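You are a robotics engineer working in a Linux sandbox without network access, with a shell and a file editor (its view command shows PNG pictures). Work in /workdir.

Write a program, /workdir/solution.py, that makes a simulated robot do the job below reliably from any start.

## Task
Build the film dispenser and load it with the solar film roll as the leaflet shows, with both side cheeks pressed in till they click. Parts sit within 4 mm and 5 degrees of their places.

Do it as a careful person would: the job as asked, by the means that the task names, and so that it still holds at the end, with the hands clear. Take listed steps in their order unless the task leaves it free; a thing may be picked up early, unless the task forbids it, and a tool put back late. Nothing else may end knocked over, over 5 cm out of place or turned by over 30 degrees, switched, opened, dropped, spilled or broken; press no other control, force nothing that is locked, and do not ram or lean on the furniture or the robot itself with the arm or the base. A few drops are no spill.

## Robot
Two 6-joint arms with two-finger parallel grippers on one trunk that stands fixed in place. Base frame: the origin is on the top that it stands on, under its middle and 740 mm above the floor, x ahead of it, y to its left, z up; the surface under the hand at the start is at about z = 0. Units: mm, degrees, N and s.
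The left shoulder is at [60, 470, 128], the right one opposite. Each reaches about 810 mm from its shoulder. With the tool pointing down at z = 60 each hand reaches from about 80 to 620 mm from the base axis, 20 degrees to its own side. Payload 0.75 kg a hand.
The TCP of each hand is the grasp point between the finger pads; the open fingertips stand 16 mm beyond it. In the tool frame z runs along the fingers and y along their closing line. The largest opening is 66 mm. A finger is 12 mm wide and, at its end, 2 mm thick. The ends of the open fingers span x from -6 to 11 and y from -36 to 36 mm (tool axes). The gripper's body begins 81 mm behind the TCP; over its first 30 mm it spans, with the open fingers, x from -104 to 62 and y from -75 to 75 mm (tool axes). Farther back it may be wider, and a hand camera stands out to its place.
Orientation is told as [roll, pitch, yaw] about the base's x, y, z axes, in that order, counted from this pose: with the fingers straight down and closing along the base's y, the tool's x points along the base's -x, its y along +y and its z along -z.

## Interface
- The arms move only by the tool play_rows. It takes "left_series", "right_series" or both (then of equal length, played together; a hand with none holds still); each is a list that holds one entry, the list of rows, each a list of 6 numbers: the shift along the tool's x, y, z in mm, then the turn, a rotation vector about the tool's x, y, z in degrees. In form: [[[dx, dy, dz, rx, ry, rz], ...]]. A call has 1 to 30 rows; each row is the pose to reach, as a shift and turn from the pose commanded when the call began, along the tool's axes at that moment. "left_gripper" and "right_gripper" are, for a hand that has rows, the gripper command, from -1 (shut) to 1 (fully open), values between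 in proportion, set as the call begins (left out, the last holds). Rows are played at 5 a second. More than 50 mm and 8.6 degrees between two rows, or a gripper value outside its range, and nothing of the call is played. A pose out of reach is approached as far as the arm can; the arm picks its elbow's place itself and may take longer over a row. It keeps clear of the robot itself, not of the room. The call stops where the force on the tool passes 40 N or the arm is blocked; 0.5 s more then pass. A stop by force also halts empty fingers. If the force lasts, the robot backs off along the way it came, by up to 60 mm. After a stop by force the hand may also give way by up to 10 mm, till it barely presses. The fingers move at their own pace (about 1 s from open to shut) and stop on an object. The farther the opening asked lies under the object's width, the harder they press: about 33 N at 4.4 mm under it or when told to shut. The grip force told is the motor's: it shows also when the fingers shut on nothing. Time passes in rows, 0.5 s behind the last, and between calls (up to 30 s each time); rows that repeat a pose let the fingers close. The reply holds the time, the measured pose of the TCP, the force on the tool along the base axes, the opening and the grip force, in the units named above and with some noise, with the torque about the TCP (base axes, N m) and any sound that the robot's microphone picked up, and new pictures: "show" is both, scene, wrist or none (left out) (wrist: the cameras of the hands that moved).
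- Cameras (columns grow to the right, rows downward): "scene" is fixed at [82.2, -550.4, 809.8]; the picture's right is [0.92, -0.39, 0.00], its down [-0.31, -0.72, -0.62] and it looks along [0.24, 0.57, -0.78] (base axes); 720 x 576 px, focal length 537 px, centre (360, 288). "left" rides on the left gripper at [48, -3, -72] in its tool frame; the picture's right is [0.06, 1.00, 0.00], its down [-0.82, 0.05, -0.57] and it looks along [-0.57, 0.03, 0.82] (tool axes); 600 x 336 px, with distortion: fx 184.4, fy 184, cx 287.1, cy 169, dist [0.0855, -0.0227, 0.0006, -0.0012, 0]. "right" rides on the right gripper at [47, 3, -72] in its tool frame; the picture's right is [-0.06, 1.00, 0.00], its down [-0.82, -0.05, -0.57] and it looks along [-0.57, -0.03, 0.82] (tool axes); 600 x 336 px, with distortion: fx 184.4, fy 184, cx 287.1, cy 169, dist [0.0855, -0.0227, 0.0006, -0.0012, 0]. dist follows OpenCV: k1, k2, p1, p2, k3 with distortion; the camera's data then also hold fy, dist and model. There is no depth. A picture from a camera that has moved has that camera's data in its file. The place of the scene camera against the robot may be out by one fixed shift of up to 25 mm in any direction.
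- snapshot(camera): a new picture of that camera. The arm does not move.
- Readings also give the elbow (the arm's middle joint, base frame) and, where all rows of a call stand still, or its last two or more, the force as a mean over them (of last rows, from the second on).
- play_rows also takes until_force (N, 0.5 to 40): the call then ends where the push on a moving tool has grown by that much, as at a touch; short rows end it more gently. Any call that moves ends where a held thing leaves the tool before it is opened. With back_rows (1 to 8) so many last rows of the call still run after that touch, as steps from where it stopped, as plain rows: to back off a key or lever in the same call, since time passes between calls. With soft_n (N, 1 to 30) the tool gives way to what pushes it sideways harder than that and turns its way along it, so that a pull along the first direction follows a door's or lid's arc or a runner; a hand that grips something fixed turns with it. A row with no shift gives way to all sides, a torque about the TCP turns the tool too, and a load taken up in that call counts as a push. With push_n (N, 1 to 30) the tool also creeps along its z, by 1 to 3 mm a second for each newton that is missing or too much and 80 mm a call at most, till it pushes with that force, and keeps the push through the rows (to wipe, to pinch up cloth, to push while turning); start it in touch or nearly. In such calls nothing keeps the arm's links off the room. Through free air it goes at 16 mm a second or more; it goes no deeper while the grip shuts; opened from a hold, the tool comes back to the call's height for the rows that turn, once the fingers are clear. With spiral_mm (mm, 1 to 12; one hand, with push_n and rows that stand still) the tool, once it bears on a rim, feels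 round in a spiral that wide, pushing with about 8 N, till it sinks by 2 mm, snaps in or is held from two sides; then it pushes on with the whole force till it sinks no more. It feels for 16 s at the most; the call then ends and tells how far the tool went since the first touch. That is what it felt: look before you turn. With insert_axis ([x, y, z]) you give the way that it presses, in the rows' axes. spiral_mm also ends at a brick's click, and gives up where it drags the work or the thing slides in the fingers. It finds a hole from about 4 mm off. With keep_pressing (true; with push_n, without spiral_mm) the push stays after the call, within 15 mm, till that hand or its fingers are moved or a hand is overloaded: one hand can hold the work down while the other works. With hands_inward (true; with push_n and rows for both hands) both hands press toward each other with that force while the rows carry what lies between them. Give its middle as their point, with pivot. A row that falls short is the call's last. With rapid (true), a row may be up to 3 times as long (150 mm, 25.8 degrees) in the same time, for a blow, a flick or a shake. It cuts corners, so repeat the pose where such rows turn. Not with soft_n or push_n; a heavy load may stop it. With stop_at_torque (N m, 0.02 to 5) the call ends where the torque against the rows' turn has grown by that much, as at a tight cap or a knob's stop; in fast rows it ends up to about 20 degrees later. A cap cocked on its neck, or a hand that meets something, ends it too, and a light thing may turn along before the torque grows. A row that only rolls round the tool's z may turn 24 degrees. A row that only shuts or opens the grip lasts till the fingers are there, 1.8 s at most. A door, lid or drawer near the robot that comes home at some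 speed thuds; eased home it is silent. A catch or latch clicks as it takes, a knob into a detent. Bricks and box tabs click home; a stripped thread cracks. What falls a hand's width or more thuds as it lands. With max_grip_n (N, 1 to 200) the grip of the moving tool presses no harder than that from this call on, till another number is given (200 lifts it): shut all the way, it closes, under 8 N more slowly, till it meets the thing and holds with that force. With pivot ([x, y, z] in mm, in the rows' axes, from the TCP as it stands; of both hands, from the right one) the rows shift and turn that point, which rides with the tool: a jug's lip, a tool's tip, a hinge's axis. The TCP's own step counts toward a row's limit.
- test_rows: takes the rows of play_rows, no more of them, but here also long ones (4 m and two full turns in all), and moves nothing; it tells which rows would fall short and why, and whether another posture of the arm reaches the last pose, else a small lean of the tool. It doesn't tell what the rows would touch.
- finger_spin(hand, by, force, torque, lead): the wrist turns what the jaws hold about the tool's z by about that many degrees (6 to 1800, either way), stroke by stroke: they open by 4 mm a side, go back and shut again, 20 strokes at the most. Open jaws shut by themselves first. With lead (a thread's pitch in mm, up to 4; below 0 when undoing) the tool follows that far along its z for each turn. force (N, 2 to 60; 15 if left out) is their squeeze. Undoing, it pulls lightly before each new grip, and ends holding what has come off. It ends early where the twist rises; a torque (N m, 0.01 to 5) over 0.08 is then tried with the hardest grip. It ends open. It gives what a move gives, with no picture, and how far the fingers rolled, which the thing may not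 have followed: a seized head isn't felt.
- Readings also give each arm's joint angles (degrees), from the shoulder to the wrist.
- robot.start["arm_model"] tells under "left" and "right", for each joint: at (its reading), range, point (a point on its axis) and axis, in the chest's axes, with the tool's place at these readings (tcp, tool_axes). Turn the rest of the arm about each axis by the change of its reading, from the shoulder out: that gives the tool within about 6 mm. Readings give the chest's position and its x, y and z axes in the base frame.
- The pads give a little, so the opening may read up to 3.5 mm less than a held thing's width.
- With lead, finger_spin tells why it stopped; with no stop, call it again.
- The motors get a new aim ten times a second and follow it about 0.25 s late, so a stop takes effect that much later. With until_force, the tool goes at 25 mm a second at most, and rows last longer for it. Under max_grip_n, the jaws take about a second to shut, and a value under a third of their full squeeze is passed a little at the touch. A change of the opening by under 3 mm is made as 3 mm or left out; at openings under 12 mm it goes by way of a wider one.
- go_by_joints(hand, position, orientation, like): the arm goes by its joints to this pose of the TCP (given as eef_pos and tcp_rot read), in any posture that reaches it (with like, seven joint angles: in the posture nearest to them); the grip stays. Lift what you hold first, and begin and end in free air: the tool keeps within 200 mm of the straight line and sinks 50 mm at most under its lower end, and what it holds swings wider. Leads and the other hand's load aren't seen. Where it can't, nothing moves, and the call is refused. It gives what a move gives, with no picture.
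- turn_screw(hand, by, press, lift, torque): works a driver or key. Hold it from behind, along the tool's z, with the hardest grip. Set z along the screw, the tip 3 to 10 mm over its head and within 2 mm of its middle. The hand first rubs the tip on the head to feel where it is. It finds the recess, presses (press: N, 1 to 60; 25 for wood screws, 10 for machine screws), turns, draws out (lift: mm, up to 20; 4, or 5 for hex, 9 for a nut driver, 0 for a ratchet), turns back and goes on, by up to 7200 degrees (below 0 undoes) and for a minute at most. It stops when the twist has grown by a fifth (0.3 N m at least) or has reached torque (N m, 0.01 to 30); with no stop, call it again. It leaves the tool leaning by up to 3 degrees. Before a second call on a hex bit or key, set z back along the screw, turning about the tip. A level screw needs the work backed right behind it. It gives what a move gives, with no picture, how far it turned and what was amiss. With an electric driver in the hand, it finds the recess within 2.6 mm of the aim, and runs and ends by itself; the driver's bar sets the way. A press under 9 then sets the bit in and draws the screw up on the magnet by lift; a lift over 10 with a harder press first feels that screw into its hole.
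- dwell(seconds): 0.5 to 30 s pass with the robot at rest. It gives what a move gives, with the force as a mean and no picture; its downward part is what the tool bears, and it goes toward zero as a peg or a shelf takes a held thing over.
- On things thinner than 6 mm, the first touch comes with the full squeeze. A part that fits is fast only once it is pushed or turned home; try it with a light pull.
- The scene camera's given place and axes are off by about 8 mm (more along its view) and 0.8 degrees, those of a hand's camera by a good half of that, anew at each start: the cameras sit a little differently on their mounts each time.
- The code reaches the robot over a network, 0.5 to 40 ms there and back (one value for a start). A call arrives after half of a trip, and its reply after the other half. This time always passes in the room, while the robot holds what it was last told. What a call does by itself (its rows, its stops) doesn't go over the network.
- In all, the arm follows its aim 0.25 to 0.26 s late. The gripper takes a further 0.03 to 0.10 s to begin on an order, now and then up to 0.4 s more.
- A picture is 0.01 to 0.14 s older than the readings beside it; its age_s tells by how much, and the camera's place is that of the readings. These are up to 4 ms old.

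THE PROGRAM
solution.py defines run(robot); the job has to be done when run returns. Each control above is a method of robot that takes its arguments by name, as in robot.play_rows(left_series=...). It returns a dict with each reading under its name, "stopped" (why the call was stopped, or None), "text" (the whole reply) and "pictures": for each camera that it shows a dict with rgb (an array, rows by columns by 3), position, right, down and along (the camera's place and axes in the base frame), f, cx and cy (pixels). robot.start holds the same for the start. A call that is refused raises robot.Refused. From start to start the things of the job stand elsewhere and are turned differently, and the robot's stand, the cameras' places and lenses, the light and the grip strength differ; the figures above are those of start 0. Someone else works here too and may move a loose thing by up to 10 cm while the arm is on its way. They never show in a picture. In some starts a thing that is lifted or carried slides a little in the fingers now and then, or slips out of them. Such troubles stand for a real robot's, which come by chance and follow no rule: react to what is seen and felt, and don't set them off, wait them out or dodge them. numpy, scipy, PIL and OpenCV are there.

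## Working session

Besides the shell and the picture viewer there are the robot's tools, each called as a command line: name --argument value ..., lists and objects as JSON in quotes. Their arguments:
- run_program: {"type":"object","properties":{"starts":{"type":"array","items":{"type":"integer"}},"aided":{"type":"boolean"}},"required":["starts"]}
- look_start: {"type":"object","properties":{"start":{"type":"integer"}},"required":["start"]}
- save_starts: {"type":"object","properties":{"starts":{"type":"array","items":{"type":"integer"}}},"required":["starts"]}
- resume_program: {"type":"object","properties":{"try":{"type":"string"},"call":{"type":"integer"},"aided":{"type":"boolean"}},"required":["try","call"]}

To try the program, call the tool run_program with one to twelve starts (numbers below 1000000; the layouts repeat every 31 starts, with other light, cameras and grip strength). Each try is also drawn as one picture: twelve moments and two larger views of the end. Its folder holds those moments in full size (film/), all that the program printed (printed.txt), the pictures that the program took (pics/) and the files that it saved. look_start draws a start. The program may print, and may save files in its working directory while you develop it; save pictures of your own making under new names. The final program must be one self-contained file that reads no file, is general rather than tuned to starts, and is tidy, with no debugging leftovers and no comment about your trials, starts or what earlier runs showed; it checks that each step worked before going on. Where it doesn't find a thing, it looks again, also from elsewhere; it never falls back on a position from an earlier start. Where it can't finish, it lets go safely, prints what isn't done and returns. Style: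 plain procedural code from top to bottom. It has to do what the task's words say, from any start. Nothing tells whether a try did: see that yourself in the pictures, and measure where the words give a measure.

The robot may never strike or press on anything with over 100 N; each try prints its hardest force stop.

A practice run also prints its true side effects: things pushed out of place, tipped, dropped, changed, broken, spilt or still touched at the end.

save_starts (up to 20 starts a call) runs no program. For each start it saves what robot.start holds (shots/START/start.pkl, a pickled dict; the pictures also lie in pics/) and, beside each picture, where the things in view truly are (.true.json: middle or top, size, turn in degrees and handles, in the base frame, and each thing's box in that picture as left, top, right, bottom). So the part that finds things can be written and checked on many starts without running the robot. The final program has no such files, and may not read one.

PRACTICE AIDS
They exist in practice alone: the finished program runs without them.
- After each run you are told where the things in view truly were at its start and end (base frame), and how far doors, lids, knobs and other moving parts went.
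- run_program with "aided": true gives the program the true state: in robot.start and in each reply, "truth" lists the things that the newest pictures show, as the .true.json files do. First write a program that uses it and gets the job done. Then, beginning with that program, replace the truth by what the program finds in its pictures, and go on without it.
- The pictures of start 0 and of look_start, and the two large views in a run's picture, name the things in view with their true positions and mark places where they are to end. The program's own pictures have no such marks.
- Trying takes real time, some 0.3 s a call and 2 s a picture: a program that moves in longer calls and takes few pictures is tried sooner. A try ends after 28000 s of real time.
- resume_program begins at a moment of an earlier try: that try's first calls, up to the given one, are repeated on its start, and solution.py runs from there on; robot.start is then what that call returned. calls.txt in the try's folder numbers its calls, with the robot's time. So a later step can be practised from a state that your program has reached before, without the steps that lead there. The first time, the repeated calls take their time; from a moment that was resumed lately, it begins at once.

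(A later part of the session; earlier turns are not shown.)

```bash
cd /workdir; cat src/4_vision.py src/5_motion.py
```

```text
# ---------------------------------------------------------------- pictures

PICTURE = np.array([600, 336])


def project(lens, points):
    x, y = np.moveaxis(points[..., :2] / np.maximum(points[..., 2:], 1e-3), -1, 0)
    k1, k2, p1, p2, k3 = lens.distortion
    square = np.minimum(x * x + y * y, 3.8)
    gain = 1 + square * (k1 + square * (k2 + square * k3))
    bent = [x * gain + 2 * p1 * x * y + p2 * (square + 2 * x * x),
            y * gain + 2 * p2 * x * y + p1 * (square + 2 * y * y)]
    return np.stack(bent, -1) * lens.focal + lens.centre


def rays_through(lens, pixels):
    rays = np.concatenate([(pixels - lens.centre) / lens.focal, np.ones_like(pixels[..., :1])], -1)
    for _ in range(5):
        rays[..., :2] += 0.9 * (pixels - project(lens, rays)) / lens.focal
    return rays


def in_picture(pixels, border):
    return ((pixels > border) & (pixels < PICTURE - 1 - border)).all(-1)


def sample(image, pixels):
    return cv2.remap(image, pixels.astype('f4'), None, cv2.INTER_LINEAR, borderMode=cv2.BORDER_REPLICATE)


def log_colours(rgb):
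    """Red over green, blue over green, and green itself, as logarithms."""
    red, green, blue = np.moveaxis(np.log(rgb + 8), -1, 0)
    return np.stack([red - green, blue - green, green], -1)


def table_tint(images):
    """The grey-green of the table as one camera renders it."""
    red, blue, level = log_colours(np.array(images)[:, ::2, ::2]).reshape(-1, 3).T
    lit = (level > 4.1) & (level < 5.5)
    counts = np.histogram2d(red[lit], blue[lit], bins=80, range=[(-0.5, 0.3), (-0.45, 0.35)])[0]
    counts = cv2.GaussianBlur(counts, (0, 0), 1.5)
    peaks = (counts == cv2.dilate(counts, np.ones((5, 5)))) & (counts > 0.04 * counts.max())
    tints = np.argwhere(peaks) * 0.01 - (0.495, 0.445)
    odds = np.log(counts[peaks]) - ((tints.sum(1) + 0.16) / 0.05) ** 2 / 2 - (np.ptp(tints, 1) / 0.25) ** 2 / 2
    near = lit & (norm(np.c_[red, blue] - tints[odds.argmax()], axis=1) < 0.035)
    return np.median([red[near], blue[near]], axis=1)


def relative_colours(image, tint):
    """Log colours counted from the table's, which takes out colour cast and exposure."""
    colours = log_colours(image) - (*tint, 0)
    table = (norm(colours[..., :2], axis=-1) < 0.04) & (colours[..., 2] > 4.1)
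    level = np.median(colours[table][:, 2]) if table.sum() > 3000 else 5.1
    return (colours - (0, 0, level)).astype('f4')


def likeness(colours, colour):
    """How well relative colours suit one of the things' colours, from 0 to 1."""
    def over(value, softness):
        return 0.5 + 0.5 * np.tanh(value / softness)

    red, blue, level = np.moveaxis(colours, -1, 0)
    if colour == TABLE:
        return over(0.06 - np.hypot(red, blue), 0.02)
    if colour == YELLOW:
        return over(-blue - 0.1 - 0.8 * np.maximum(red, 0.15), 0.1)
    if colour == BLUE:
        return over(blue - 0.31 + 0.1 * np.clip(-level - 0.4, 0, 1), 0.06)
    if colour == TEAL:
        return over(0.03 - red, 0.05) * over(blue - 0.07, 0.03) * over(0.36 - blue, 0.05)
    if colour == BLACK:
        return over(-level - 0.55, 0.15) * over(0.33 - blue, 0.06) * over(red + 0.15, 0.06)
    neutral = (over(red + blue - 0.11, 0.05) * over(0.33 - blue, 0.06) * over(0.17 - red + blue, 0.06)
               * over(red + 0.06, 0.05))
    if colour == WHITE:  # brighter than the base's grey, or in the shade at least warmer
        return neutral * np.maximum(over(level - 0.2, 0.1), over(red - blue, 0.025) * over(level + 0.65, 0.2))
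    return neutral * over(0.5 - level, 0.1)


def set_camera(view, errors):
    """Places a view's camera, given the arm's six joint errors and the six of the camera's mount."""
    view.in_tool = step(errors[6:]) @ view.mount
    view.camera = tool_pose(view.arm, view.reading + errors[:6]) @ view.in_tool
    return view.camera


def first_met(view, scenery, rays):
    """The depth and colour of what each ray meets first of the fingers, the robot and the scenery."""
    eye, directions = view.camera[:3, 3], rays @ view.camera[:3, :3].T
    centres, radii = view.balls[:, :3] - eye, view.balls[:, 3] + 3
    along = unit(directions) @ centres.T
    hit = (along > 0) & ((centres ** 2).sum(1) - along ** 2 < radii ** 2)
    fingers = cast(view.fingers, view.in_tool[:3, 3], rays @ view.in_tool[:3, :3].T, view.arm.finger_margin)[0]
    depth = np.minimum(fingers, np.where(hit, along - radii, np.inf).min(1) / norm(rays, axis=1))
    colour = np.where(np.isfinite(depth), BLACK, TABLE)
    for shape in scenery:
        meets, body = cast(shape, eye, directions, 1.5)
        colour, depth = np.where(meets < depth, shape.colour[body], colour), np.minimum(depth, meets)
    return depth, colour


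# ---------------------------------------------------------------- fitting a shape to its edges

VIEW_SPREAD = np.array([1.2, 1.2, 1.2, 0.2, 0.2, 0.2])  # what calibration leaves of a camera's error
BLUR_SPREAD = 0.3  # pixels by which an outline may look too wide or too narrow
ROUND = 0.01  # the spread of a rod's roll about its axis, which does not show


def outline(view, shape, pose, scenery, gap=4):
    """Points on the edges of the shape that should show in the view, with outward normals."""
    seen_as = inv(view.camera) @ pose
    eye, rotation = inv(seen_as)[:3, 3], seen_as[:3, :3]
    faces = shape.edges[:, 2:]
    facing = ((eye - shape.edges[:, :1]) * faces).sum(2) > 0
    colours = shape.colour[shape.owner]
    skin = facing.all(1) & ((colours == RIM) | (colours == YELLOW)) & (faces.prod(1).sum(1) < 0.9)
    edges = np.flatnonzero(((facing.sum(1) == 1) | skin) & (colours != OTHER))
    ends = apply(seen_as, shape.edges[edges, :2])
    lengths = norm(ends[:, 1] - ends[:, 0], axis=1) * view.lens.focal[0] / ends[..., Z].mean(1).clip(60)
    counts = np.clip(lengths / gap, 1, 80).astype(int)
    edges = np.repeat(edges, counts)
    spans = shape.edges[edges, 1] - shape.edges[edges, 0]
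    ranks = np.arange(len(edges)) - np.repeat(np.cumsum(counts) - counts, counts)
    points = shape.edges[edges, 0] + spans * ((ranks + 0.5) / np.repeat(counts, counts))[:, None]
    seen = apply(seen_as, points)
    pixels = project(view.lens, seen)
    keep = (seen[:, Z] > 15) & in_picture(pixels, 4)
    edges, spans, points, seen, pixels = edges[keep], spans[keep], points[keep], seen[keep], pixels[keep]
    normals = unit(project(view.lens, apply(seen_as, points + 0.2 * unit(spans))) - pixels)[:, ::-1] * (-1, 1)

    def look_beside(offset):
        depth, body = cast(shape, eye, rays_through(view.lens, pixels + offset * normals) @ rotation)
        return depth, np.where(np.isfinite(depth), body, -1)

    (depth_a, body_a), (depth_b, body_b) = look_beside(-0.25), look_beside(0.25)
    owner, colour, colour_of = shape.owner[edges], colours[edges], np.r_[shape.colour, -1]
    normals[body_b == owner] *= -1
    beside = colour_of[np.where(body_b == owner, body_a, body_b)]
    keep = ((body_a == owner) | (body_b == owner)) & (np.where(body_b == owner, depth_a, depth_b) > seen[:, Z] - 4)
    keep &= (beside != colour) & (colour_of[look_beside(2.5)[1]] != colour)
    keep &= ~((colour == GREY) & (beside >= 0)) & ~((colour == RIM) & (beside == YELLOW))
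    keep &= (colour != TEAL) | (norm(eye[1:]) > 110)  # from close by, the film is no more than a mirror
    for offset in (-2, 2):
        depth, behind = first_met(view, scenery, rays_through(view.lens, pixels + offset * normals))
        keep &= (depth > seen[:, Z]) & (behind != colour)
    if shape is CHEEK:  # the shade below a channel's rim looks like the cheek itself
        for offset in (3, 6, 9):
            keep &= first_met(view, scenery, rays_through(view.lens, pixels + offset * normals))[1] != RIM
    moved = project(view.lens, apply(seen_as @ step(0.01 * np.eye(6)), points[keep]))
    slopes = ((moved - pixels[keep]) * normals[keep]).sum(2).T / 0.01
    return Record(points=points[keep], pixels=pixels[keep], normals=normals[keep], colour=colour[keep],
                  beside=beside[keep], behind=behind[keep], slopes=slopes)


def match_edges(view, edge, reach):
    """For each outline point: how far out along its normal the picture's edge lies, and how sure that is."""
    offsets = np.arange(-reach - 2.5, reach + 2.51, 0.5)
    pixels = edge.pixels[:, None] + edge.normals[:, None] * offsets[:, None]
    along = edge.normals[:, None, ::-1] * (-1, 1)
    rgb, colours = (np.mean([sample(image, pixels + k * along) for k in (-1, 0, 1)], 0)
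                    for image in (view.image, view.colours))
    inner, outer = slice(1, -9), slice(9, -1)
    sure = np.zeros((len(pixels), len(offsets) - 10))
    for colour in np.unique(edge.colour):
        mine = edge.colour == colour
        like = likeness(colours[mine], colour)
        sure[mine] = like[:, inner] * (1 - like[:, outer])
        if colour == BLUE:  # an unlit face shows no colour
            dark = np.maximum(like, 0.5 - 0.5 * np.tanh((colours[mine, :, 2] + 0.6) / 0.15))
            sure[mine] = np.maximum(sure[mine], 0.6 * dark[:, inner] * (1 - dark[:, outer]))
        if colour == TEAL:  # the film mirrors its surroundings along its outline
            deeper = [sample(view.colours, pixels[mine, inner] - depth * edge.normals[mine, None]) for depth in (0, 3, 6)]
            inside = np.max([weight * likeness(layer, TEAL) for weight, layer in zip((1, 0.8, 0.6), deeper)], axis=0)
            sure[mine] = inside * (1 - like[:, outer])
        if colour == RIM:
            darker = np.clip((colours[mine, 2:-8, 2] - colours[mine, 8:-2, 2]) / 0.2, 0, 1)
            sure[mine] = np.where(edge.beside[mine, None] >= 0, like[:, inner] * darker, sure[mine])
    for backdrop, mine in ((BLUE, edge.behind == BLUE), (TABLE, edge.colour == TEAL)):
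        like = likeness(colours[mine], backdrop)
        sure[mine] = np.maximum(sure[mine], 0.6 * (1 - like[:, inner]) * like[:, outer])
    by_tint = (edge.colour == GREY) | ((edge.colour == RIM) & (edge.beside < 0))
    contrast = np.where(by_tint[:, None, None], (-0.5, 1, -0.5), unit(rgb[:, outer] - rgb[:, inner]))
    change = rgb[:, 2:] - rgb[:, :-2]
    before, here, after = ((change[:, 3 + k:k - 5] * contrast).sum(2) for k in range(3))
    sure *= (here >= before) & (here > after) & (here > np.where(by_tint, 1, 2.5)[:, None])
    sure *= in_picture(pixels[:, 5:-5], 2)
    strength = np.sqrt(here.clip(0) / (here.clip(0) + 20))
    best = np.arange(len(pixels)), (sure * strength * np.exp(-0.5 * (offsets[5:-5] / reach) ** 2)).argmax(1)
    fraction = (before - after)[best] / np.minimum(before - 2 * here + after, -1e-6)[best]
    return offsets[5:-5][best[1]] + 0.25 * fraction.clip(-1, 1), sure[best]


def adjoint(pose):
    """Turns a small step in the frame of pose's parent into the same motion as a step of pose."""
    return unstep(inv(pose) @ step(0.01 * np.eye(6)) @ pose).T / 0.01


def guess(shape, pose, spread):
    return Record(shape=shape, pose=pose, spread=spread)


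def fit(views, guesses, scenery, reaches=(12, 8, 5, 3, 3), trusted=None):
    """Moves guessed shapes onto the edges in the pictures. All cameras but the trusted one may give a little."""
    count, middle = len(guesses), guesses[0].pose
    spreads = [item.spread for item in guesses] + [VIEW_SPREAD * (0.01 if view is trusted else 1) for view in views]
    prior = np.diag(np.r_[np.ravel(spreads), np.full(count * len(views), BLUR_SPREAD)] ** -2.0)
    state = np.zeros(len(prior))
    for reach in reaches:
        steps = step(state[:6 * len(spreads)].reshape(-1, 6))
        poses = [item.pose @ moved for item, moved in zip(guesses, steps)]
        shapes = [placed(item.shape, pose) for item, pose in zip(guesses, poses)]
        rows = []
        for blur, (v, k) in enumerate(product(range(len(views)), range(count)), 6 * len(spreads)):
            pose = middle @ steps[count + v] @ inv(middle) @ poses[k]
            edge = outline(views[v], guesses[k].shape, pose, scenery + shapes[:k] + shapes[k + 1:])
            slopes = np.zeros((len(edge.pixels), len(state)))
            slopes[:, 6 * k:6 * k + 6] = edge.slopes
            slopes[:, 6 * (count + v):6 * (count + v) + 6] = edge.slopes @ adjoint(inv(middle) @ pose)
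            slopes[:, blur] = 1
            offsets, sure = match_edges(views[v], edge, reach) if len(slopes) else np.zeros((2, 0))
            telling = edge.slopes[:, :3] ** 2 / (0.25 + (edge.slopes[:, :3] ** 2).sum(1, keepdims=True))
            rows.append((slopes, offsets - state[blur] + slopes @ state, sure, np.full(len(sure), k),
                         telling / (telling.sum(0) + 2)))
        slopes, misses, sure, owners, telling = map(np.concatenate, zip(*rows))
        for scale in np.maximum(reach / np.array([1, 2, 4, 4]), 0.7):
            weights = (sure > 0.25) * sure / (1 + ((misses - slopes @ state) / scale) ** 2) ** 2
            covariance = inv(slopes.T @ (slopes * weights[:, None]) + prior)
            state = covariance @ slopes.T @ (weights * misses)
    good = (sure > 0.25) & (abs(misses - slopes @ state) < 1.2)
    found = []
    for k, item in enumerate(guesses):
        own, hits = slice(6 * k, 6 * k + 6), good[owners == k]
        support = np.min(hits @ telling[owners == k] / (telling[owners == k].sum(0) + 1e-6),
                         where=np.array(item.spread[:3]) > 2.5, initial=1)
        found.append(Record(shape=item.shape, pose=item.pose @ step(state[own]), change=state[own],
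                            covariance=covariance[own, own], spread=np.sqrt(np.diag(covariance)[own]),
                            count=hits.sum(), missing=(~hits).sum(), share=hits.sum() / max(len(hits), 1),
                            support=support))
    return found


def borne_out(found):
    """Do the pictures show enough of the fitted edges, also of those that fix what the guess left open?"""
    return found.count >= 16 and found.share > 0.45 and found.support > 0.22


def merit(found, rigour=2):
    return found.count * found.share ** rigour * (0.2 + found.support)


def best_near(views, found, spread, offsets, scenery, rigour):
    """The fit that does best when begun at some offsets from an earlier one. That one has a head start."""
    tries = [fit(views, [guess(found.shape, found.pose @ step(offset), spread)], scenery, trusted=views[0])[0]
             for offset in offsets]
    return max([found, *tries], key=lambda each: merit(each, rigour) * (1.2 if each is found else 1))


def firm_fit(world, views, guesses, scenery):
    """Like fit, trusting the first view. What fits badly is tried for nearby, and a rod along its axis."""
    first, anew = fit(views, guesses, scenery, trusted=views[0]), []
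    for item, found in zip(guesses, first):
        others = scenery + [placed(other.shape, other.pose) for other in first if other is not found]
        if not borne_out(found):
            wide = 3 * np.array(item.spread)
            offsets = world.random.normal(0, wide, (12, 6)) * np.linspace(0, 2, 12)[:, None] - found.change
            found = best_near(views, found, wide, offsets, others, 2)
        if item.spread[3] == ROUND and item.spread[X] > 2.5 and (found.share < 0.93 or found.support < 0.8):
            offsets = np.outer(np.arange(-105, 106, 14), np.eye(6)[X])
            found = best_near(views, found, (8, *item.spread[1:]), offsets, others, 6)
        anew.append(found)
    if all(found is before for found, before in zip(anew, first)):
        return first
    return fit(views, [guess(found.shape, found.pose, item.spread) for found, item in zip(anew, guesses)], scenery,
               trusted=views[0])


# ---------------------------------------------------------------- searching the table

CELL = 4.0
TABLE_GRID = np.stack(np.meshgrid(np.arange(-120, 780, CELL), np.arange(-780, 720, CELL)), -1)


def colour_map(views, colour, height):
    """The table from above at one height: +1 where the views show the colour, -1 where not, 0 if unseen."""
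    total, weight = 0, 0
    points = np.dstack([TABLE_GRID, np.full(TABLE_GRID.shape[:2], height)])
    for view in views:
        seen = apply(inv(view.camera), points)
        pixels = project(view.lens, seen)
        shows = (seen[..., Z] > 40) & in_picture(pixels, 2) & (sample(view.depth, pixels / 4) > seen[..., Z])
        sharpness = shows * (view.camera[Z, 3] - height) * 1e5 / norm(seen, axis=-1).clip(200) ** 3
        total += sharpness * (2 * sample(likeness(view.colours, colour), pixels) - 1)
        weight += sharpness
    return (total / (weight + 0.05)).astype('f4')


def pattern_kernel(patches, yaw):
    """Each patch is a weight and the ranges of |x| and y that it covers."""
    size = int(max(np.hypot(x[1], max(np.abs(y))) for _, x, y in patches) / CELL) + 1
    u, v = np.meshgrid(*[np.arange(-size, size + 1) * CELL] * 2)
    x, y = np.tensordot(turn(Z, -yaw)[:2, :2], [u, v], 1)
    covers = [(abs(x) >= xs[0]) & (abs(x) <= xs[1]) & (y >= ys[0]) & (y <= ys[1]) for _, xs, ys in patches]
    return sum(patch[0] * cover / cover.sum() for patch, cover in zip(patches, covers)).astype('f4')


def usable_depth(view, scenery, colour):
    """A coarse picture of how deep the view sees; nought where a known thing accounts for the colour."""
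    pixels = np.stack(np.meshgrid(*[np.arange(0.0, size, 4) for size in PICTURE]), -1)
    rays = rays_through(view.lens, pixels).reshape(-1, 3)
    depth = first_met(view, [], rays)[0]
    for shape in scenery:
        if colour in shape.colour:
            meets, body = cast(shape, view.camera[:3, 3], rays @ view.camera[:3, :3].T, 3)
            depth[np.isfinite(meets) & (shape.colour[body] == colour)] = 0
    return cv2.erode(depth.clip(0, 5000).reshape(pixels.shape[:2]).astype('f4'), np.ones((2, 2)))


def search(views, pattern, scenery, count):
    """The best few places for a pattern of colour patches at given heights."""
    for view in views:
        view.depth = usable_depth(view, scenery, pattern.layers[0][0])
    maps = [colour_map(views, colour, height) for colour, height, _ in pattern.layers]
    yaws = np.arange(0, pattern.period, 4)
    scores = np.array([sum(cv2.filter2D(image, -1, pattern_kernel(patches, yaw), borderType=cv2.BORDER_CONSTANT)
                           for image, (_, _, patches) in zip(maps, pattern.layers)) for yaw in yaws])
    places = []
    while len(places) < count and scores.max() > 0.2:
        best, row, column = np.unravel_index(scores.argmax(), scores.shape)
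        pose = shift(*TABLE_GRID[row, column], 0) @ turn(Z, yaws[best])
        places.append(pose @ pattern.rest)
        covered = (abs((TABLE_GRID - pose[:2, 3]) @ pose[:2, :2]) < pattern.extent).all(-1)
        scores[np.cos(2 * np.pi * (yaws - yaws[best]) / pattern.period) > -0.5] *= ~covered
    return places


# ---------------------------------------------------------------- moving

TUCKED = np.array([0, -12, 88, 0, 100, 0])  # hand high up and near its own shoulder
LOW_FLOOR, HIGH_FLOOR = 55, 130  # what is not modelled lies below these: racks and stands, or any part
TRAVEL_ROOM = 25


def read(world, reply):
    for arm in world.arms:
        roll, pitch, yaw = reply[arm.name + '_tcp_rot']
        pose = shift(*reply[arm.name + '_eef_pos']) @ turn(Z, yaw) @ turn(Y, pitch) @ turn(X, roll) @ turn(Y, 180)
        arm.reading = joints_for(arm, pose)
        arm.q = arm.reading + arm.errors[:6]
        arm.width = reply[arm.name + '_gripper_width']
        if arm.load:
            arm.load.pose = tool_pose(arm) @ arm.grip


def at_rest(arm):
    """The command under which the joints stay where they are."""
    return arm.reading + friction_band(arm, arm.q)[0]


def play(world, arm, aims, **options):
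    """Commands a series of joint angles. Rows count from the last command, which arm.aim keeps."""
    series = []
    for start, end in zip([arm.aim, *aims], aims):
        change = unstep(inv(tool_pose(arm, start)) @ tool_pose(arm, end))
        series += list(np.linspace(start, end, 2 + int(max(norm(change[:3]) / 45, norm(change[3:]) / 7.5)))[1:])
    for batch in np.array_split(series, 1 + len(series) // 23):
        rows = unstep(inv(tool_pose(arm, arm.aim)) @ tool_pose(arm, batch))
        try:
            reply = world.robot.play_rows(**{arm.name + '_series': [rows.tolist()]}, **options)
        except world.robot.Refused as refusal:
            raise Trouble(f'a move was refused: {refusal}')
        read(world, reply)
        arm.aim = batch[-1]
        world.heard += ''.join(line for line in reply['text'].splitlines() if line.startswith('heard'))
        if reply['stopped']:
            arm.aim = at_rest(arm)
            raise Trouble(f'the {arm.name} hand was stopped: {reply["stopped"]}')
    return reply


def follow(world, arm, path, touching=False):
    """Takes the joints along a path, leading them by as much as gravity and friction hold them back."""
    lead, aims = arm.aim - arm.reading, []
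    for before, q in zip([arm.q, *path], path):
        middle, half = friction_band(arm, q)
        lead = np.clip(lead + 8 * (q - before), middle - half, middle + half)
        aims.append(q - arm.errors[:6] + lead)
    reply = play(world, arm, aims + [aims[-1]] * 2 + [aims[-1] - lead + middle])
    if not touching:
        arm.aim = at_rest(arm)
    return reply


def straight_path(arm, start, end, pace):
    """Joint angles along a straight line of the tool, pace mm apart."""
    change = unstep(inv(start) @ end)
    count = 1 + int(max(norm(change[:3]) / pace, norm(change[3:]) / 4))
    return joints_for(arm, start @ step(np.linspace(0 * change, change, count + 1)[1:]))


def slide(world, arm, pose, pace=15, touching=False):
    path = straight_path(arm, tool_pose(arm), pose, pace)
    if joint_room(path).min() < min(-6, joint_room(arm.q) - 1):
        raise Trouble(f'the {arm.name} hand cannot reach there')
    return follow(world, arm, path, touching)


def settle(world, arm, pose, tolerance=0.6, pace=15):
    """Moves straight to a pose in free air and corrects what the soft joints leave."""
    for _ in range(4):
        slide(world, arm, pose, pace)
        miss = unstep(inv(pose) @ tool_pose(arm))
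        if max(norm(miss[:3]), norm(miss[3:]) * 1.5) < tolerance:
            return


def approach(world, arm, pose, tolerance=6):
    """Moves straight to a pose in short stretches, and gives up where something is in the way."""
    start = tool_pose(arm)
    change = unstep(inv(start) @ pose)
    for part in np.linspace(0, 1, 2 + int(norm(change[:3]) / 22))[1:]:
        slide(world, arm, start @ step(part * change), 6, touching=True)
        if norm(unstep(inv(start @ step(part * change)) @ tool_pose(arm))[:3]) > tolerance:
            raise Trouble(f'something is in the way of the {arm.name} hand')


def set_fingers(world, arm, width):
    play(world, arm, [arm.aim] * 7, **{arm.name + '_gripper': min(width, OPEN) / (OPEN / 2) - 1})


def other_arm(world, arm):
    return world.arms[arm is world.arms[0]]


def scenery(world, *skip):
    """The shapes of all things whose places are known."""
    return [placed(thing.shape, thing.pose) for thing in world.things
            if thing.pose is not None and not any(thing is left_out for left_out in skip)]


def clearance(world, arm, q, skip=None, width=None, floor=0, loaded=True):
    """The smallest gap that the arm and its load leave, for each posture."""
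    _, _, elbow, _, _, tool = links(arm, q)
    balls = hand_balls(arm.width if width is None else width)
    if arm.load and loaded:
        balls = np.vstack([balls, carry_balls(arm.grip, arm.load.kind.balls)])
    balls = np.concatenate([carry_balls(elbow, FOREARM_BALLS), carry_balls(tool, balls)], -2)
    centres = balls[..., :3]
    robot = np.vstack([TRUNK_BALLS, arm_balls(other_arm(world, arm))])
    squares = (centres ** 2).sum(-1)[..., None] + (robot[:, :3] ** 2).sum(1) - 2 * centres @ robot[:, :3].T
    gaps = np.minimum(centres[..., Z] - floor, (np.sqrt(squares) - robot[:, 3]).min(-1) - 10)
    for shape in scenery(world, skip, arm.load):
        gaps = np.minimum(gaps, distance_to(shape, centres))
    return (gaps - balls[..., 3]).min(-1)


def joint_path(arm, corners):
    """Rows through a few postures, evenly paced, with a gentle start and end."""
    fine = np.vstack([np.linspace(a, b, 12) for a, b in zip(corners, corners[1:])])
    moves = unstep(inv(tool_pose(arm, fine[:-1])) @ tool_pose(arm, fine[1:]))
    rows = np.r_[0, np.cumsum(np.maximum(norm(moves[:, :3], axis=1) / 32, norm(moves[:, 3:], axis=1) / 6))]
    pace = np.ones(int(rows[-1]) + 3)
    pace[[0, -1]] = 0.3
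    return np.array([np.interp(np.cumsum(pace) / pace.sum() * rows[-1], rows, angles) for angles in fine.T]).T


def route(world, arm, goal):
    """The shortest roomy way to a posture, drawing the hand up and in as far as that needs."""
    ways = []
    for first, second, roll in product((0, 0.15, 0.35, 0.65, 1), (0, 0.15, 0.35, 0.65, 1), range(4)):
        corners = np.array([arm.q, arm.q, goal, goal])
        corners[1:3, 1:5] += np.array([[first], [second]]) * (TUCKED - corners[1:3])[:, 1:5]
        corners[1:3, 5] = ((arm.q[5], goal[5]), (arm.q[5], arm.q[5]), (goal[5], goal[5]), (0, 0))[roll]
        ways.append(corners)
    ways.sort(key=lambda corners: norm(np.diff(corners, axis=0) * (3, 3, 2, 1, 1, 1), axis=1).sum())
    for room, growth in ((65, 0.3), (40, 0.15), (TRAVEL_ROOM, 0.05), (TRAVEL_ROOM, 0)):
        floor = world.floor + TRAVEL_ROOM - room
        at_start, at_goal = clearance(world, arm, np.array([arm.q, goal]), floor=floor) - 3
        for corners in ways:
            path = joint_path(arm, corners)
            gone = np.cumsum(norm(np.diff(tool_pose(arm, [arm.q, *path])[:, :3, 3], axis=0), axis=1))
            needed = np.minimum(at_start + growth * gone, at_goal + growth * (gone[-1] - gone)).clip(None, room)
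            if (joint_room(path).min() > min(0, joint_room(corners[[0, 3]]).min()) - 3
                    and (clearance(world, arm, path, floor=floor) > needed).all()):
                return path
    return None


def travel(world, arm, goal):
    if abs(goal - arm.q).max() < 1.5:
        return
    path = route(world, arm, goal)
    if path is None:
        raise Trouble(f'the {arm.name} hand has no clear way')
    follow(world, arm, path)


def park(world, arm):
    travel(world, arm, TUCKED)


def look(world, arm):
    """Takes a picture with a hand at rest."""
    return taken_view(world, arm, play(world, arm, [arm.aim], show='wrist')['pictures'][arm.name])


def taken_view(world, arm, picture):
    axes = np.linalg.svd(np.array([picture['right'], picture['down'], picture['along']], float).T)
    told = shift(*picture['position'])
    told[:3, :3] = axes[0] @ axes[2]
    arm.lens = Record(focal=np.array([picture['f'], picture['fy']]), distortion=picture['dist'],
                      centre=np.array([picture['cx'], picture['cy']]))
    arm.mount = inv(tool_pose(arm, arm.reading)) @ told
    view = imagined_view(world, arm, arm.q)
    view.image = cv2.GaussianBlur(picture['rgb'].astype('f4'), (0, 0), 0.7)
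    if arm.tint is not None:
        view.colours = relative_colours(view.image, arm.tint)
    return view


def imagined_view(world, arm, q):
    _, upper, _, _, _, _ = links(arm, q)
    balls = np.vstack([TRUNK_BALLS, carry_balls(upper, UPPER_ARM_BALLS), arm_balls(other_arm(world, arm))])
    view = Record(arm=arm, reading=q - arm.errors[:6], lens=arm.lens, mount=arm.mount, balls=balls,
                  fingers=fingers_shape(round(arm.width)))
    set_camera(view, arm.errors)
    return view


def doubt(view, target, others):
    """The variance, in square mm, that the view would leave of the places of the target's ends."""
    slopes = outline(view, target.shape, target.pose, others, 8).slopes
    slopes = np.c_[slopes, np.ones(len(slopes))] / np.hypot(1, 0.7 * norm(slopes[:, :3], axis=1))[:, None]
    covariance = inv(slopes.T @ slopes + np.diag(np.r_[target.spread, 1] ** -2.0))
    return np.diag(covariance) @ (2, 1, 1, 1, 2, 2, 0)


def look_at(world, arm, targets, others, earlier=(), nearest=210):
    """Takes a picture from where it tells most about the targets, and unlike the earlier views."""
    azimuth, tilt, roll, distance, raised = world.random.uniform(
        (0, 0, 0, nearest, 0), (360, 65, 360, nearest + 170, 26), (9000, 5)).T
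    middle = np.mean([target.pose[:3, 3] for target in targets[:2]], axis=0)
    cameras = (shift(*middle) @ turn(Z, azimuth) @ turn(Y, 180 - tilt) @ turn(Z, roll) @ shift(0, 0, -distance)
               @ turn(X, -raised))
    postures = joints_for(arm, cameras @ inv(step(arm.errors[6:]) @ arm.mount))
    postures = postures[joint_room(postures) > 4][:600]
    postures = postures[clearance(world, arm, postures, floor=world.floor) > TRAVEL_ROOM + 5][:45]
    shapes = [placed(target.shape, target.pose) for target in targets]
    costs = []
    for q in postures:
        view = imagined_view(world, arm, q)
        novelty = min([norm(view.reading - seen.reading) for seen in earlier if seen.arm is arm] + [120])
        left_open = sum(doubt(view, target, others + shapes[k + 1:]) for k, target in enumerate(targets))
        lowness = max(np.degrees(np.arccos(unit(view.camera[:3, 3] - middle)[Z])) - 40, 0)
        costs.append(6 * np.log(left_open) + 0.1 * (lowness - novelty) + 0.01 * norm(q - arm.q))
    for q in postures[np.argsort(costs)[:8]]:
        path = route(world, arm, q)
        if path is not None:
            follow(world, arm, path)
            return look(world, arm)
    raise Trouble(f'the {arm.name} hand found no place to look from')
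```

```bash
cd /workdir; cat src/6_survey.py src/dev.py build.sh
```

```text
# ---------------------------------------------------------------- what is to be found

def rod_pattern(colour, radius, height):
    flank = (radius + 7, radius + 20)
    return Record(period=180, extent=(150, radius + 14), rest=shift(0, 0, height), layers=[
        (colour, height, [(1, (0, 116), (3 - radius, radius - 3)), (-0.4, (0, 116), flank),
                          (-0.4, (0, 116), (-flank[1], -flank[0])), (-0.2, (126, 156), (-radius, radius))])])


BASE_PATTERN = Record(period=360, extent=(80, 60), rest=np.eye(4), layers=[
    (YELLOW, PLATE_TOP, [(0.5, (0, 108), (-89, -77)), (-0.3, (0, 108), (-66, -40)), (-0.2, (116, 146), (-89, -77))]),
    (GREY, PLATE_TOP, [(0.5, (0, 112), (-68, 86)), (-0.3, (0, 150), (99, 114)), (-0.2, (158, 173), (-90, 90))])])
LEAFLET_PATTERN = Record(period=360, extent=(150, 80), rest=np.eye(4), layers=[
    (WHITE, 0, [(0.4, (0, 205), (-92, -72)), (-0.4, (0, 205), (-122, -102))]),
    (WHITE, 90, [(0.6, (0, 205), (-60, -34)), (-0.6, (218, 260), (-60, -34))])])
STANDING_CHEEK_PATTERN = Record(period=180, extent=(90, 30), rest=turn(Z, 90) @ shift(0, 0, 9 + CHEEK_FOOT), layers=[
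    (BLUE, 33, [(0.6, (0, 72), (-4, 4)), (-0.2, (0, 72), (14, 32)), (-0.2, (0, 72), (-32, -14)),
                (-0.2, (84, 110), (-6, 6))]),
    (BLUE, 85, [(0.4, (0, 12), (-4, 4)), (-0.4, (24, 70), (-6, 6))])])


def way_to_lie(shape, pattern, spread):
    return Record(shape=shape, pattern=pattern, spread=spread)


def rod_kind(name, shape, radius, levels, **handling):
    lies = [way_to_lie(shape, rod_pattern(shape.colour[0], radius, level), (12, 8, 8, ROUND, 3, 3)) for level in levels]
    return Record(name=name, shape=shape, lies=lies, width=2 * radius, round=True,
                  spread_at_rest=(5, 8, 2, ROUND, 0.7, 2), spread_in_hand=(5, 1.5, 3, ROUND, 3, 1), **handling)


def roller_kind(name, colour, gates):
    return rod_kind(name, roller_shape(colour), ROLLER_RADIUS, (15, 45, 72), balls=ROLLER_BALLS, pinch=9,
                    slides=(0, -20, 20, -40, 40), gates=gates, play=(1.6, 1.5, 0.6, 0.8))


# pinch: how far short of the part's origin the TCP stays; slides: how far off its middle it may be held;
# gates: the heights over its seat at which it is lined up; play: how exactly, in x, y, yaw and tilt
SIDE_CHEEK = Record(name='side cheek', shape=CHEEK, width=27, round=False, spread_at_rest=(8, 8, 2, 0.7, 0.7, 2),
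                    lies=[way_to_lie(CHEEK_IN_STAND, STANDING_CHEEK_PATTERN, (8, 8, 3, 1, 2, 3))],
                    spread_in_hand=(3, 1.5, 3, 1.5, 3, 2), balls=CHEEK_BALLS, pinch=8, slides=(0,), gates=(45, 20),
                    play=(1.2, 1.5, 0.8, 1))
CARRYING_ROLLER = roller_kind('carrying roller', WHITE, (108, 28))
GUIDE_ROLLER = roller_kind('guide roller', YELLOW, (104, 28))
BRAKE_ROLLER = roller_kind('brake roller', BLACK, (55, 29))
FILM = rod_kind('film roll', FILM_ROLL, FILM_RADIUS, (31, 75), balls=FILM_BALLS, pinch=2, slides=(0,),
                gates=(105, 91), play=(1.6, 3, 1.5, 1))
DISPENSER = Record(name='base', lies=[way_to_lie(None, BASE_PATTERN, (8, 8, 2, 0.3, 0.3, 3))])
STAND_UP_LEAFLET = Record(name='leaflet', lies=[way_to_lie(LEAFLET, LEAFLET_PATTERN, (20, 20, 1, 0.3, 0.3, 5))])
BASE_SPREAD = (3, 3, 2, 0.3, 0.3, 0.8)

PIN_HEIGHT = PLATE_TOP + NOTCH_FLOOR + PIN_RADIUS
FILM_HEIGHT = PIN_HEIGHT + np.sqrt((FILM_RADIUS + ROLLER_RADIUS) ** 2 - INNER_NOTCH ** 2)
SPARE_NOTCHES = shift(0, CHANNEL_Y + OUTER_NOTCH, PIN_HEIGHT)
STEPS = [(SIDE_CHEEK, [shift(side * CHANNEL_X, CHANNEL_Y, PLATE_TOP + CHEEK_FOOT) for side in (-1, 1)]),
         (CARRYING_ROLLER, [shift(0, CHANNEL_Y + side * INNER_NOTCH, PIN_HEIGHT) for side in (-1, 1)]),
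         (GUIDE_ROLLER, [shift(0, CHANNEL_Y - OUTER_NOTCH, PIN_HEIGHT)]),
         (FILM, [shift(0, CHANNEL_Y, FILM_HEIGHT)]),
         (BRAKE_ROLLER, [shift(0, CHANNEL_Y, FILM_HEIGHT + FILM_RADIUS + ROLLER_RADIUS)])]


def new_thing(kind, shape):
    """A thing has no pose while its place is unknown, and after it has become part of the base's shape."""
    return Record(kind=kind, shape=shape, pose=None, last_seen=None, seat=None, clicked=False, failed_plans=[])


def new_world(robot):
    arms = [Record(name=name, errors=np.zeros(12), load=None, claims=[], tint=None, finger_margin=5)
            for name in SHOULDERS]
    base, leaflet = new_thing(DISPENSER, BASE), new_thing(STAND_UP_LEAFLET, LEAFLET)
    parts = [new_thing(kind, kind.shape) for kind, seats in STEPS for _ in seats]
    world = Record(robot=robot, arms=arms, base=base, leaflet=leaflet, parts=parts, things=[base, leaflet, *parts],
                   random=np.random.default_rng(0), floor=HIGH_FLOOR, heard='')
    read(world, robot.start)
    for arm in arms:
        arm.aim = at_rest(arm)
    return world


# ---------------------------------------------------------------- survey and calibration

ERROR_SPREAD = np.array([1, 1, 1.5, 2.5, 2.5, 2.5, 4, 4, 4, 0.5, 0.5, 0.5])
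SWEEP = [(-15, 290, -85), (5, 350, 0), (50, 350, 0), (35, 330, -85), (70, 300, 85)]  # azimuth, radius, roll


def sweep(world, arm):
    """Pictures of the arm's side of the table, from above all that stands on it; a little different each time."""
    side, views = np.sign(-SHOULDERS[arm.name][Y]), []
    for azimuth, radius, roll in SWEEP + (arm.tint is not None) * world.random.uniform(-1, 1, (5, 3)) * (8, 10, 30):
        pose = (shift(*SHOULDERS[arm.name][:2], 0) @ turn(Z, side * azimuth) @ shift(radius, 0, 310)
                @ turn(Y, 180) @ turn(Z, side * roll))
        travel(world, arm, joints_for(arm, pose))
        views.append(look(world, arm))
    if arm.tint is None:
        arm.tint = table_tint([view.image for view in views])
        for view in views:
            view.colours = relative_colours(view.image, arm.tint)
    return views


def sight_base(view, pose, reaches):
    """Where the base lies as this view alone sees it, or None."""
    found, = fit([view], [guess(BASE, pose, (25, 25, 25, 5, 5, 6))], [], reaches, view)
    if found.share < 0.6 or found.count < 60:
        return None
    weights = inv(np.linalg.cholesky(found.covariance + np.diag((0.7 * VIEW_SPREAD) ** 2)))
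    return Record(view=view, seen_as=inv(view.camera) @ found.pose, weights=weights, merit=merit(found))


def calibrate(world, sightings, views):
    """Finds the errors of both arms, and the base's place, that explain all sightings of the base."""
    def unpack(values):
        return dict(zip(SHOULDERS, values[:24].reshape(2, 12))), shift(*values[24:26], 0) @ turn(Z, values[26])

    def misses(values):
        errors, base = unpack(values)
        seen = [sighting.weights @ unstep(inv(base) @ set_camera(sighting.view, errors[sighting.view.arm.name])
                                          @ sighting.seen_as) for sighting in sightings]
        return np.concatenate([values[:24] / np.tile(ERROR_SPREAD, 2), *seen])

    base = world.base.pose
    start = np.r_[world.arms[0].errors, world.arms[1].errors, base[:2, 3], np.degrees(np.arctan2(base[Y, X], base[X, X]))]
    solution = least_squares(misses, start, loss='cauchy', f_scale=3)
    errors, world.base.pose = unpack(solution.x)
    for arm in world.arms:
        arm.errors = errors[arm.name]
        arm.q = arm.reading + arm.errors[:6]
    for view in views:
        set_camera(view, view.arm.errors)
    return norm(solution.fun[24:].reshape(-1, 6), axis=1)


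def first_sighting(world, arm, views):
    """Finds the base for an arm that is not calibrated yet, so each view is searched by itself."""
    for _ in range(3):
        own = sweep(world, arm)
        park(world, arm)
        views += own
        sightings = [sight_base(view, place, (16, 12, 8, 6, 4, 3))
                     for view in own for place in search([view], BASE_PATTERN, [], 2)]
        if any(sightings):
            return max(filter(None, sightings), key=lambda sighting: sighting.merit)
    raise Trouble('the base was not found')


def flat(pose):
    return shift(pose[X, 3], pose[Y, 3], 0) @ turn(Z, np.degrees(np.arctan2(pose[Y, X], pose[X, X])))


def locate(world, thing, views):
    """Searches the views for a thing: where it was last seen, then in each way that it may lie."""
    others = scenery(world, thing)
    for lie in thing.kind.lies:
        guesses = [guess(lie.shape or thing.shape, place, lie.spread)
                   for place in search(views, lie.pattern, others, 2)]
        if thing.last_seen is not None and lie is thing.kind.lies[0]:
            guesses.append(guess(thing.shape, thing.last_seen, lie.spread))
        found = max([fit(views, [item], others)[0] for item in guesses], key=merit, default=None)
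        report('locate ' + thing.kind.name, found, True)
        if found and found.count > 110 and found.share > 0.6 and found.support > 0.35:
            thing.pose, thing.shape = flat(found.pose) if thing is world.base else found.pose, found.shape
            return True
    return False


def lose(thing):
    thing.last_seen, thing.pose = thing.pose, None


def find_again(world, thing):
    """Looks round the place where a thing was last seen, then over the whole table."""
    arms, views = [arm for arm in world.arms if not arm.load], []
    world.floor = HIGH_FLOOR
    if thing.last_seen is not None:
        arm = min(arms, key=lambda arm: norm(thing.last_seen[:3, 3] - SHOULDERS[arm.name]))
        area = guess(BASE, flat(thing.last_seen), BASE_SPREAD)
        while len(views) < 6 and not (len(views) > 2 and locate(world, thing, views)):
            views.append(look_at(world, arm, [area], scenery(world, thing), views, 260))
        park(world, arm)
    for arm in arms:
        if thing.pose is None:
            views += sweep(world, arm)
            park(world, arm)
            locate(world, thing, views)
    if thing.pose is None:
        thing.last_seen = None
        raise Trouble(f'the {thing.kind.name} was not found')
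    world.floor = LOW_FLOOR


def survey(world):
    views, sightings = [], []
    park(world, world.arms[1])
    for arm in world.arms:
        sightings.append(first_sighting(world, arm, views))
        world.base.pose = flat(sightings[0].view.camera @ sightings[0].seen_as)
        calibrate(world, sightings, views)
    sightings = list(filter(None, [sight_base(view, world.base.pose, (14, 10, 6, 4, 3)) for view in views]))
    calibrate(world, sightings, views)
    locate(world, world.leaflet, views)
    for arm in world.arms:
        for _ in range(6):
            views.append(look_at(world, arm, [guess(BASE, world.base.pose, BASE_SPREAD)], scenery(world, world.base),
                                 [sighting.view for sighting in sightings], 230))
            sightings += filter(None, [sight_base(views[-1], world.base.pose, (12, 8, 6, 4, 3))])
            misses = calibrate(world, sightings, views)
        park(world, arm)
        arm.finger_margin = 1.5
    note('calibration', misses.round(1))
    for part in world.parts:
        locate(world, part, views)
    world.floor = LOW_FLOOR




# ================= DEV HARNESS (not part of the final program)
import pickle, time, traceback
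np.set_printoptions(precision=2, suppress=True, linewidth=170)
LOG = []
class Spy:
    def __init__(self, robot): self.r = robot; self.start = robot.start; self.Refused = robot.Refused; LOG.append(('start', {}, robot.start, time.process_time()))
    def __getattr__(self, name):
        f = getattr(self.r, name)
        def call(**kw):
            reply = f(**kw); LOG.append((name, kw, reply, time.process_time())); return reply
        return call
_run = run
def fmt(x): return ' '.join(f'{v:.1f}' for v in np.ravel(x)) if isinstance(x, np.ndarray) else str(x)
TEXT = []
_print = print
def print(*a): TEXT.append(f'{len(LOG) - 1} ' + ' '.join(map(str, a))); _print(TEXT[-1][:600])
def note(*a): TEXT.append(f'  {len(LOG) - 1} ' + ' '.join(map(fmt, a)))
def report(tag, f, absolute=False):
    if f is None: return note(tag, None)
    note(tag, unstep(f.pose) if absolute else f.change, f'n{f.count} sh{f.share:.2f} sup{f.support:.2f} sd', f.spread[:3])
def note_plan(p):
    note('PLAN', p.part.kind.name, p.arm.name, round(p.cost), 'lean/slide/roll', p.lean, p.along, int(round(np.degrees(np.arcsin(p.take.turn[2, 1])))), 'SPARE' * (p.seat is SPARE_NOTCHES))
WORLD = []; NOTES = {}
_new_world = new_world
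def new_world(robot):
    WORLD.append(_new_world(robot)); return WORLD[0]
_taken_view = taken_view
def taken_view(world, arm, picture):
    import sys
    f = sys._getframe(1); names = []
    while f and len(names) < 6: names.append(f.f_code.co_name); f = f.f_back
    NOTES[len(LOG) - 1] = dict(where=names, poses=[t.pose for t in world.things], seats=[p.seat for p in world.parts], stand=[p.shape is CHEEK_IN_STAND for p in world.parts],
        loads=[(next(i for i, p in enumerate(world.parts) if p is a.load), a.grip) if a.load else None for a in world.arms])
    return _taken_view(world, arm, picture)
def run(robot):
    t = time.process_time()
    try: _run(Spy(robot))
    except Exception: note(traceback.format_exc()); print('FAILED', traceback.format_exc()[-250:])
    finally:
        print('calls', len(LOG), 'pictures', sum(len(x[2].get('pictures', {})) for x in LOG), 'cpu', round(time.process_time() - t), 'time', LOG[-1][2].get('time'))
        open('notes.txt', 'w').write('\n'.join(TEXT) + '\n')
        pickle.dump((LOG, NOTES, [(a.errors, a.tint) for a in WORLD[0].arms]), open('log.pkl', 'wb'))
#!/bin/sh
cd /workdir/src; cat [1-9]_*.py > ../sol.py
if [ "$1" = final ]; then cp ../sol.py ../solution.py; else cat ../sol.py dev.py $1 > ../solution.py; fi
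cd ..; python3 -c "import solution"
```

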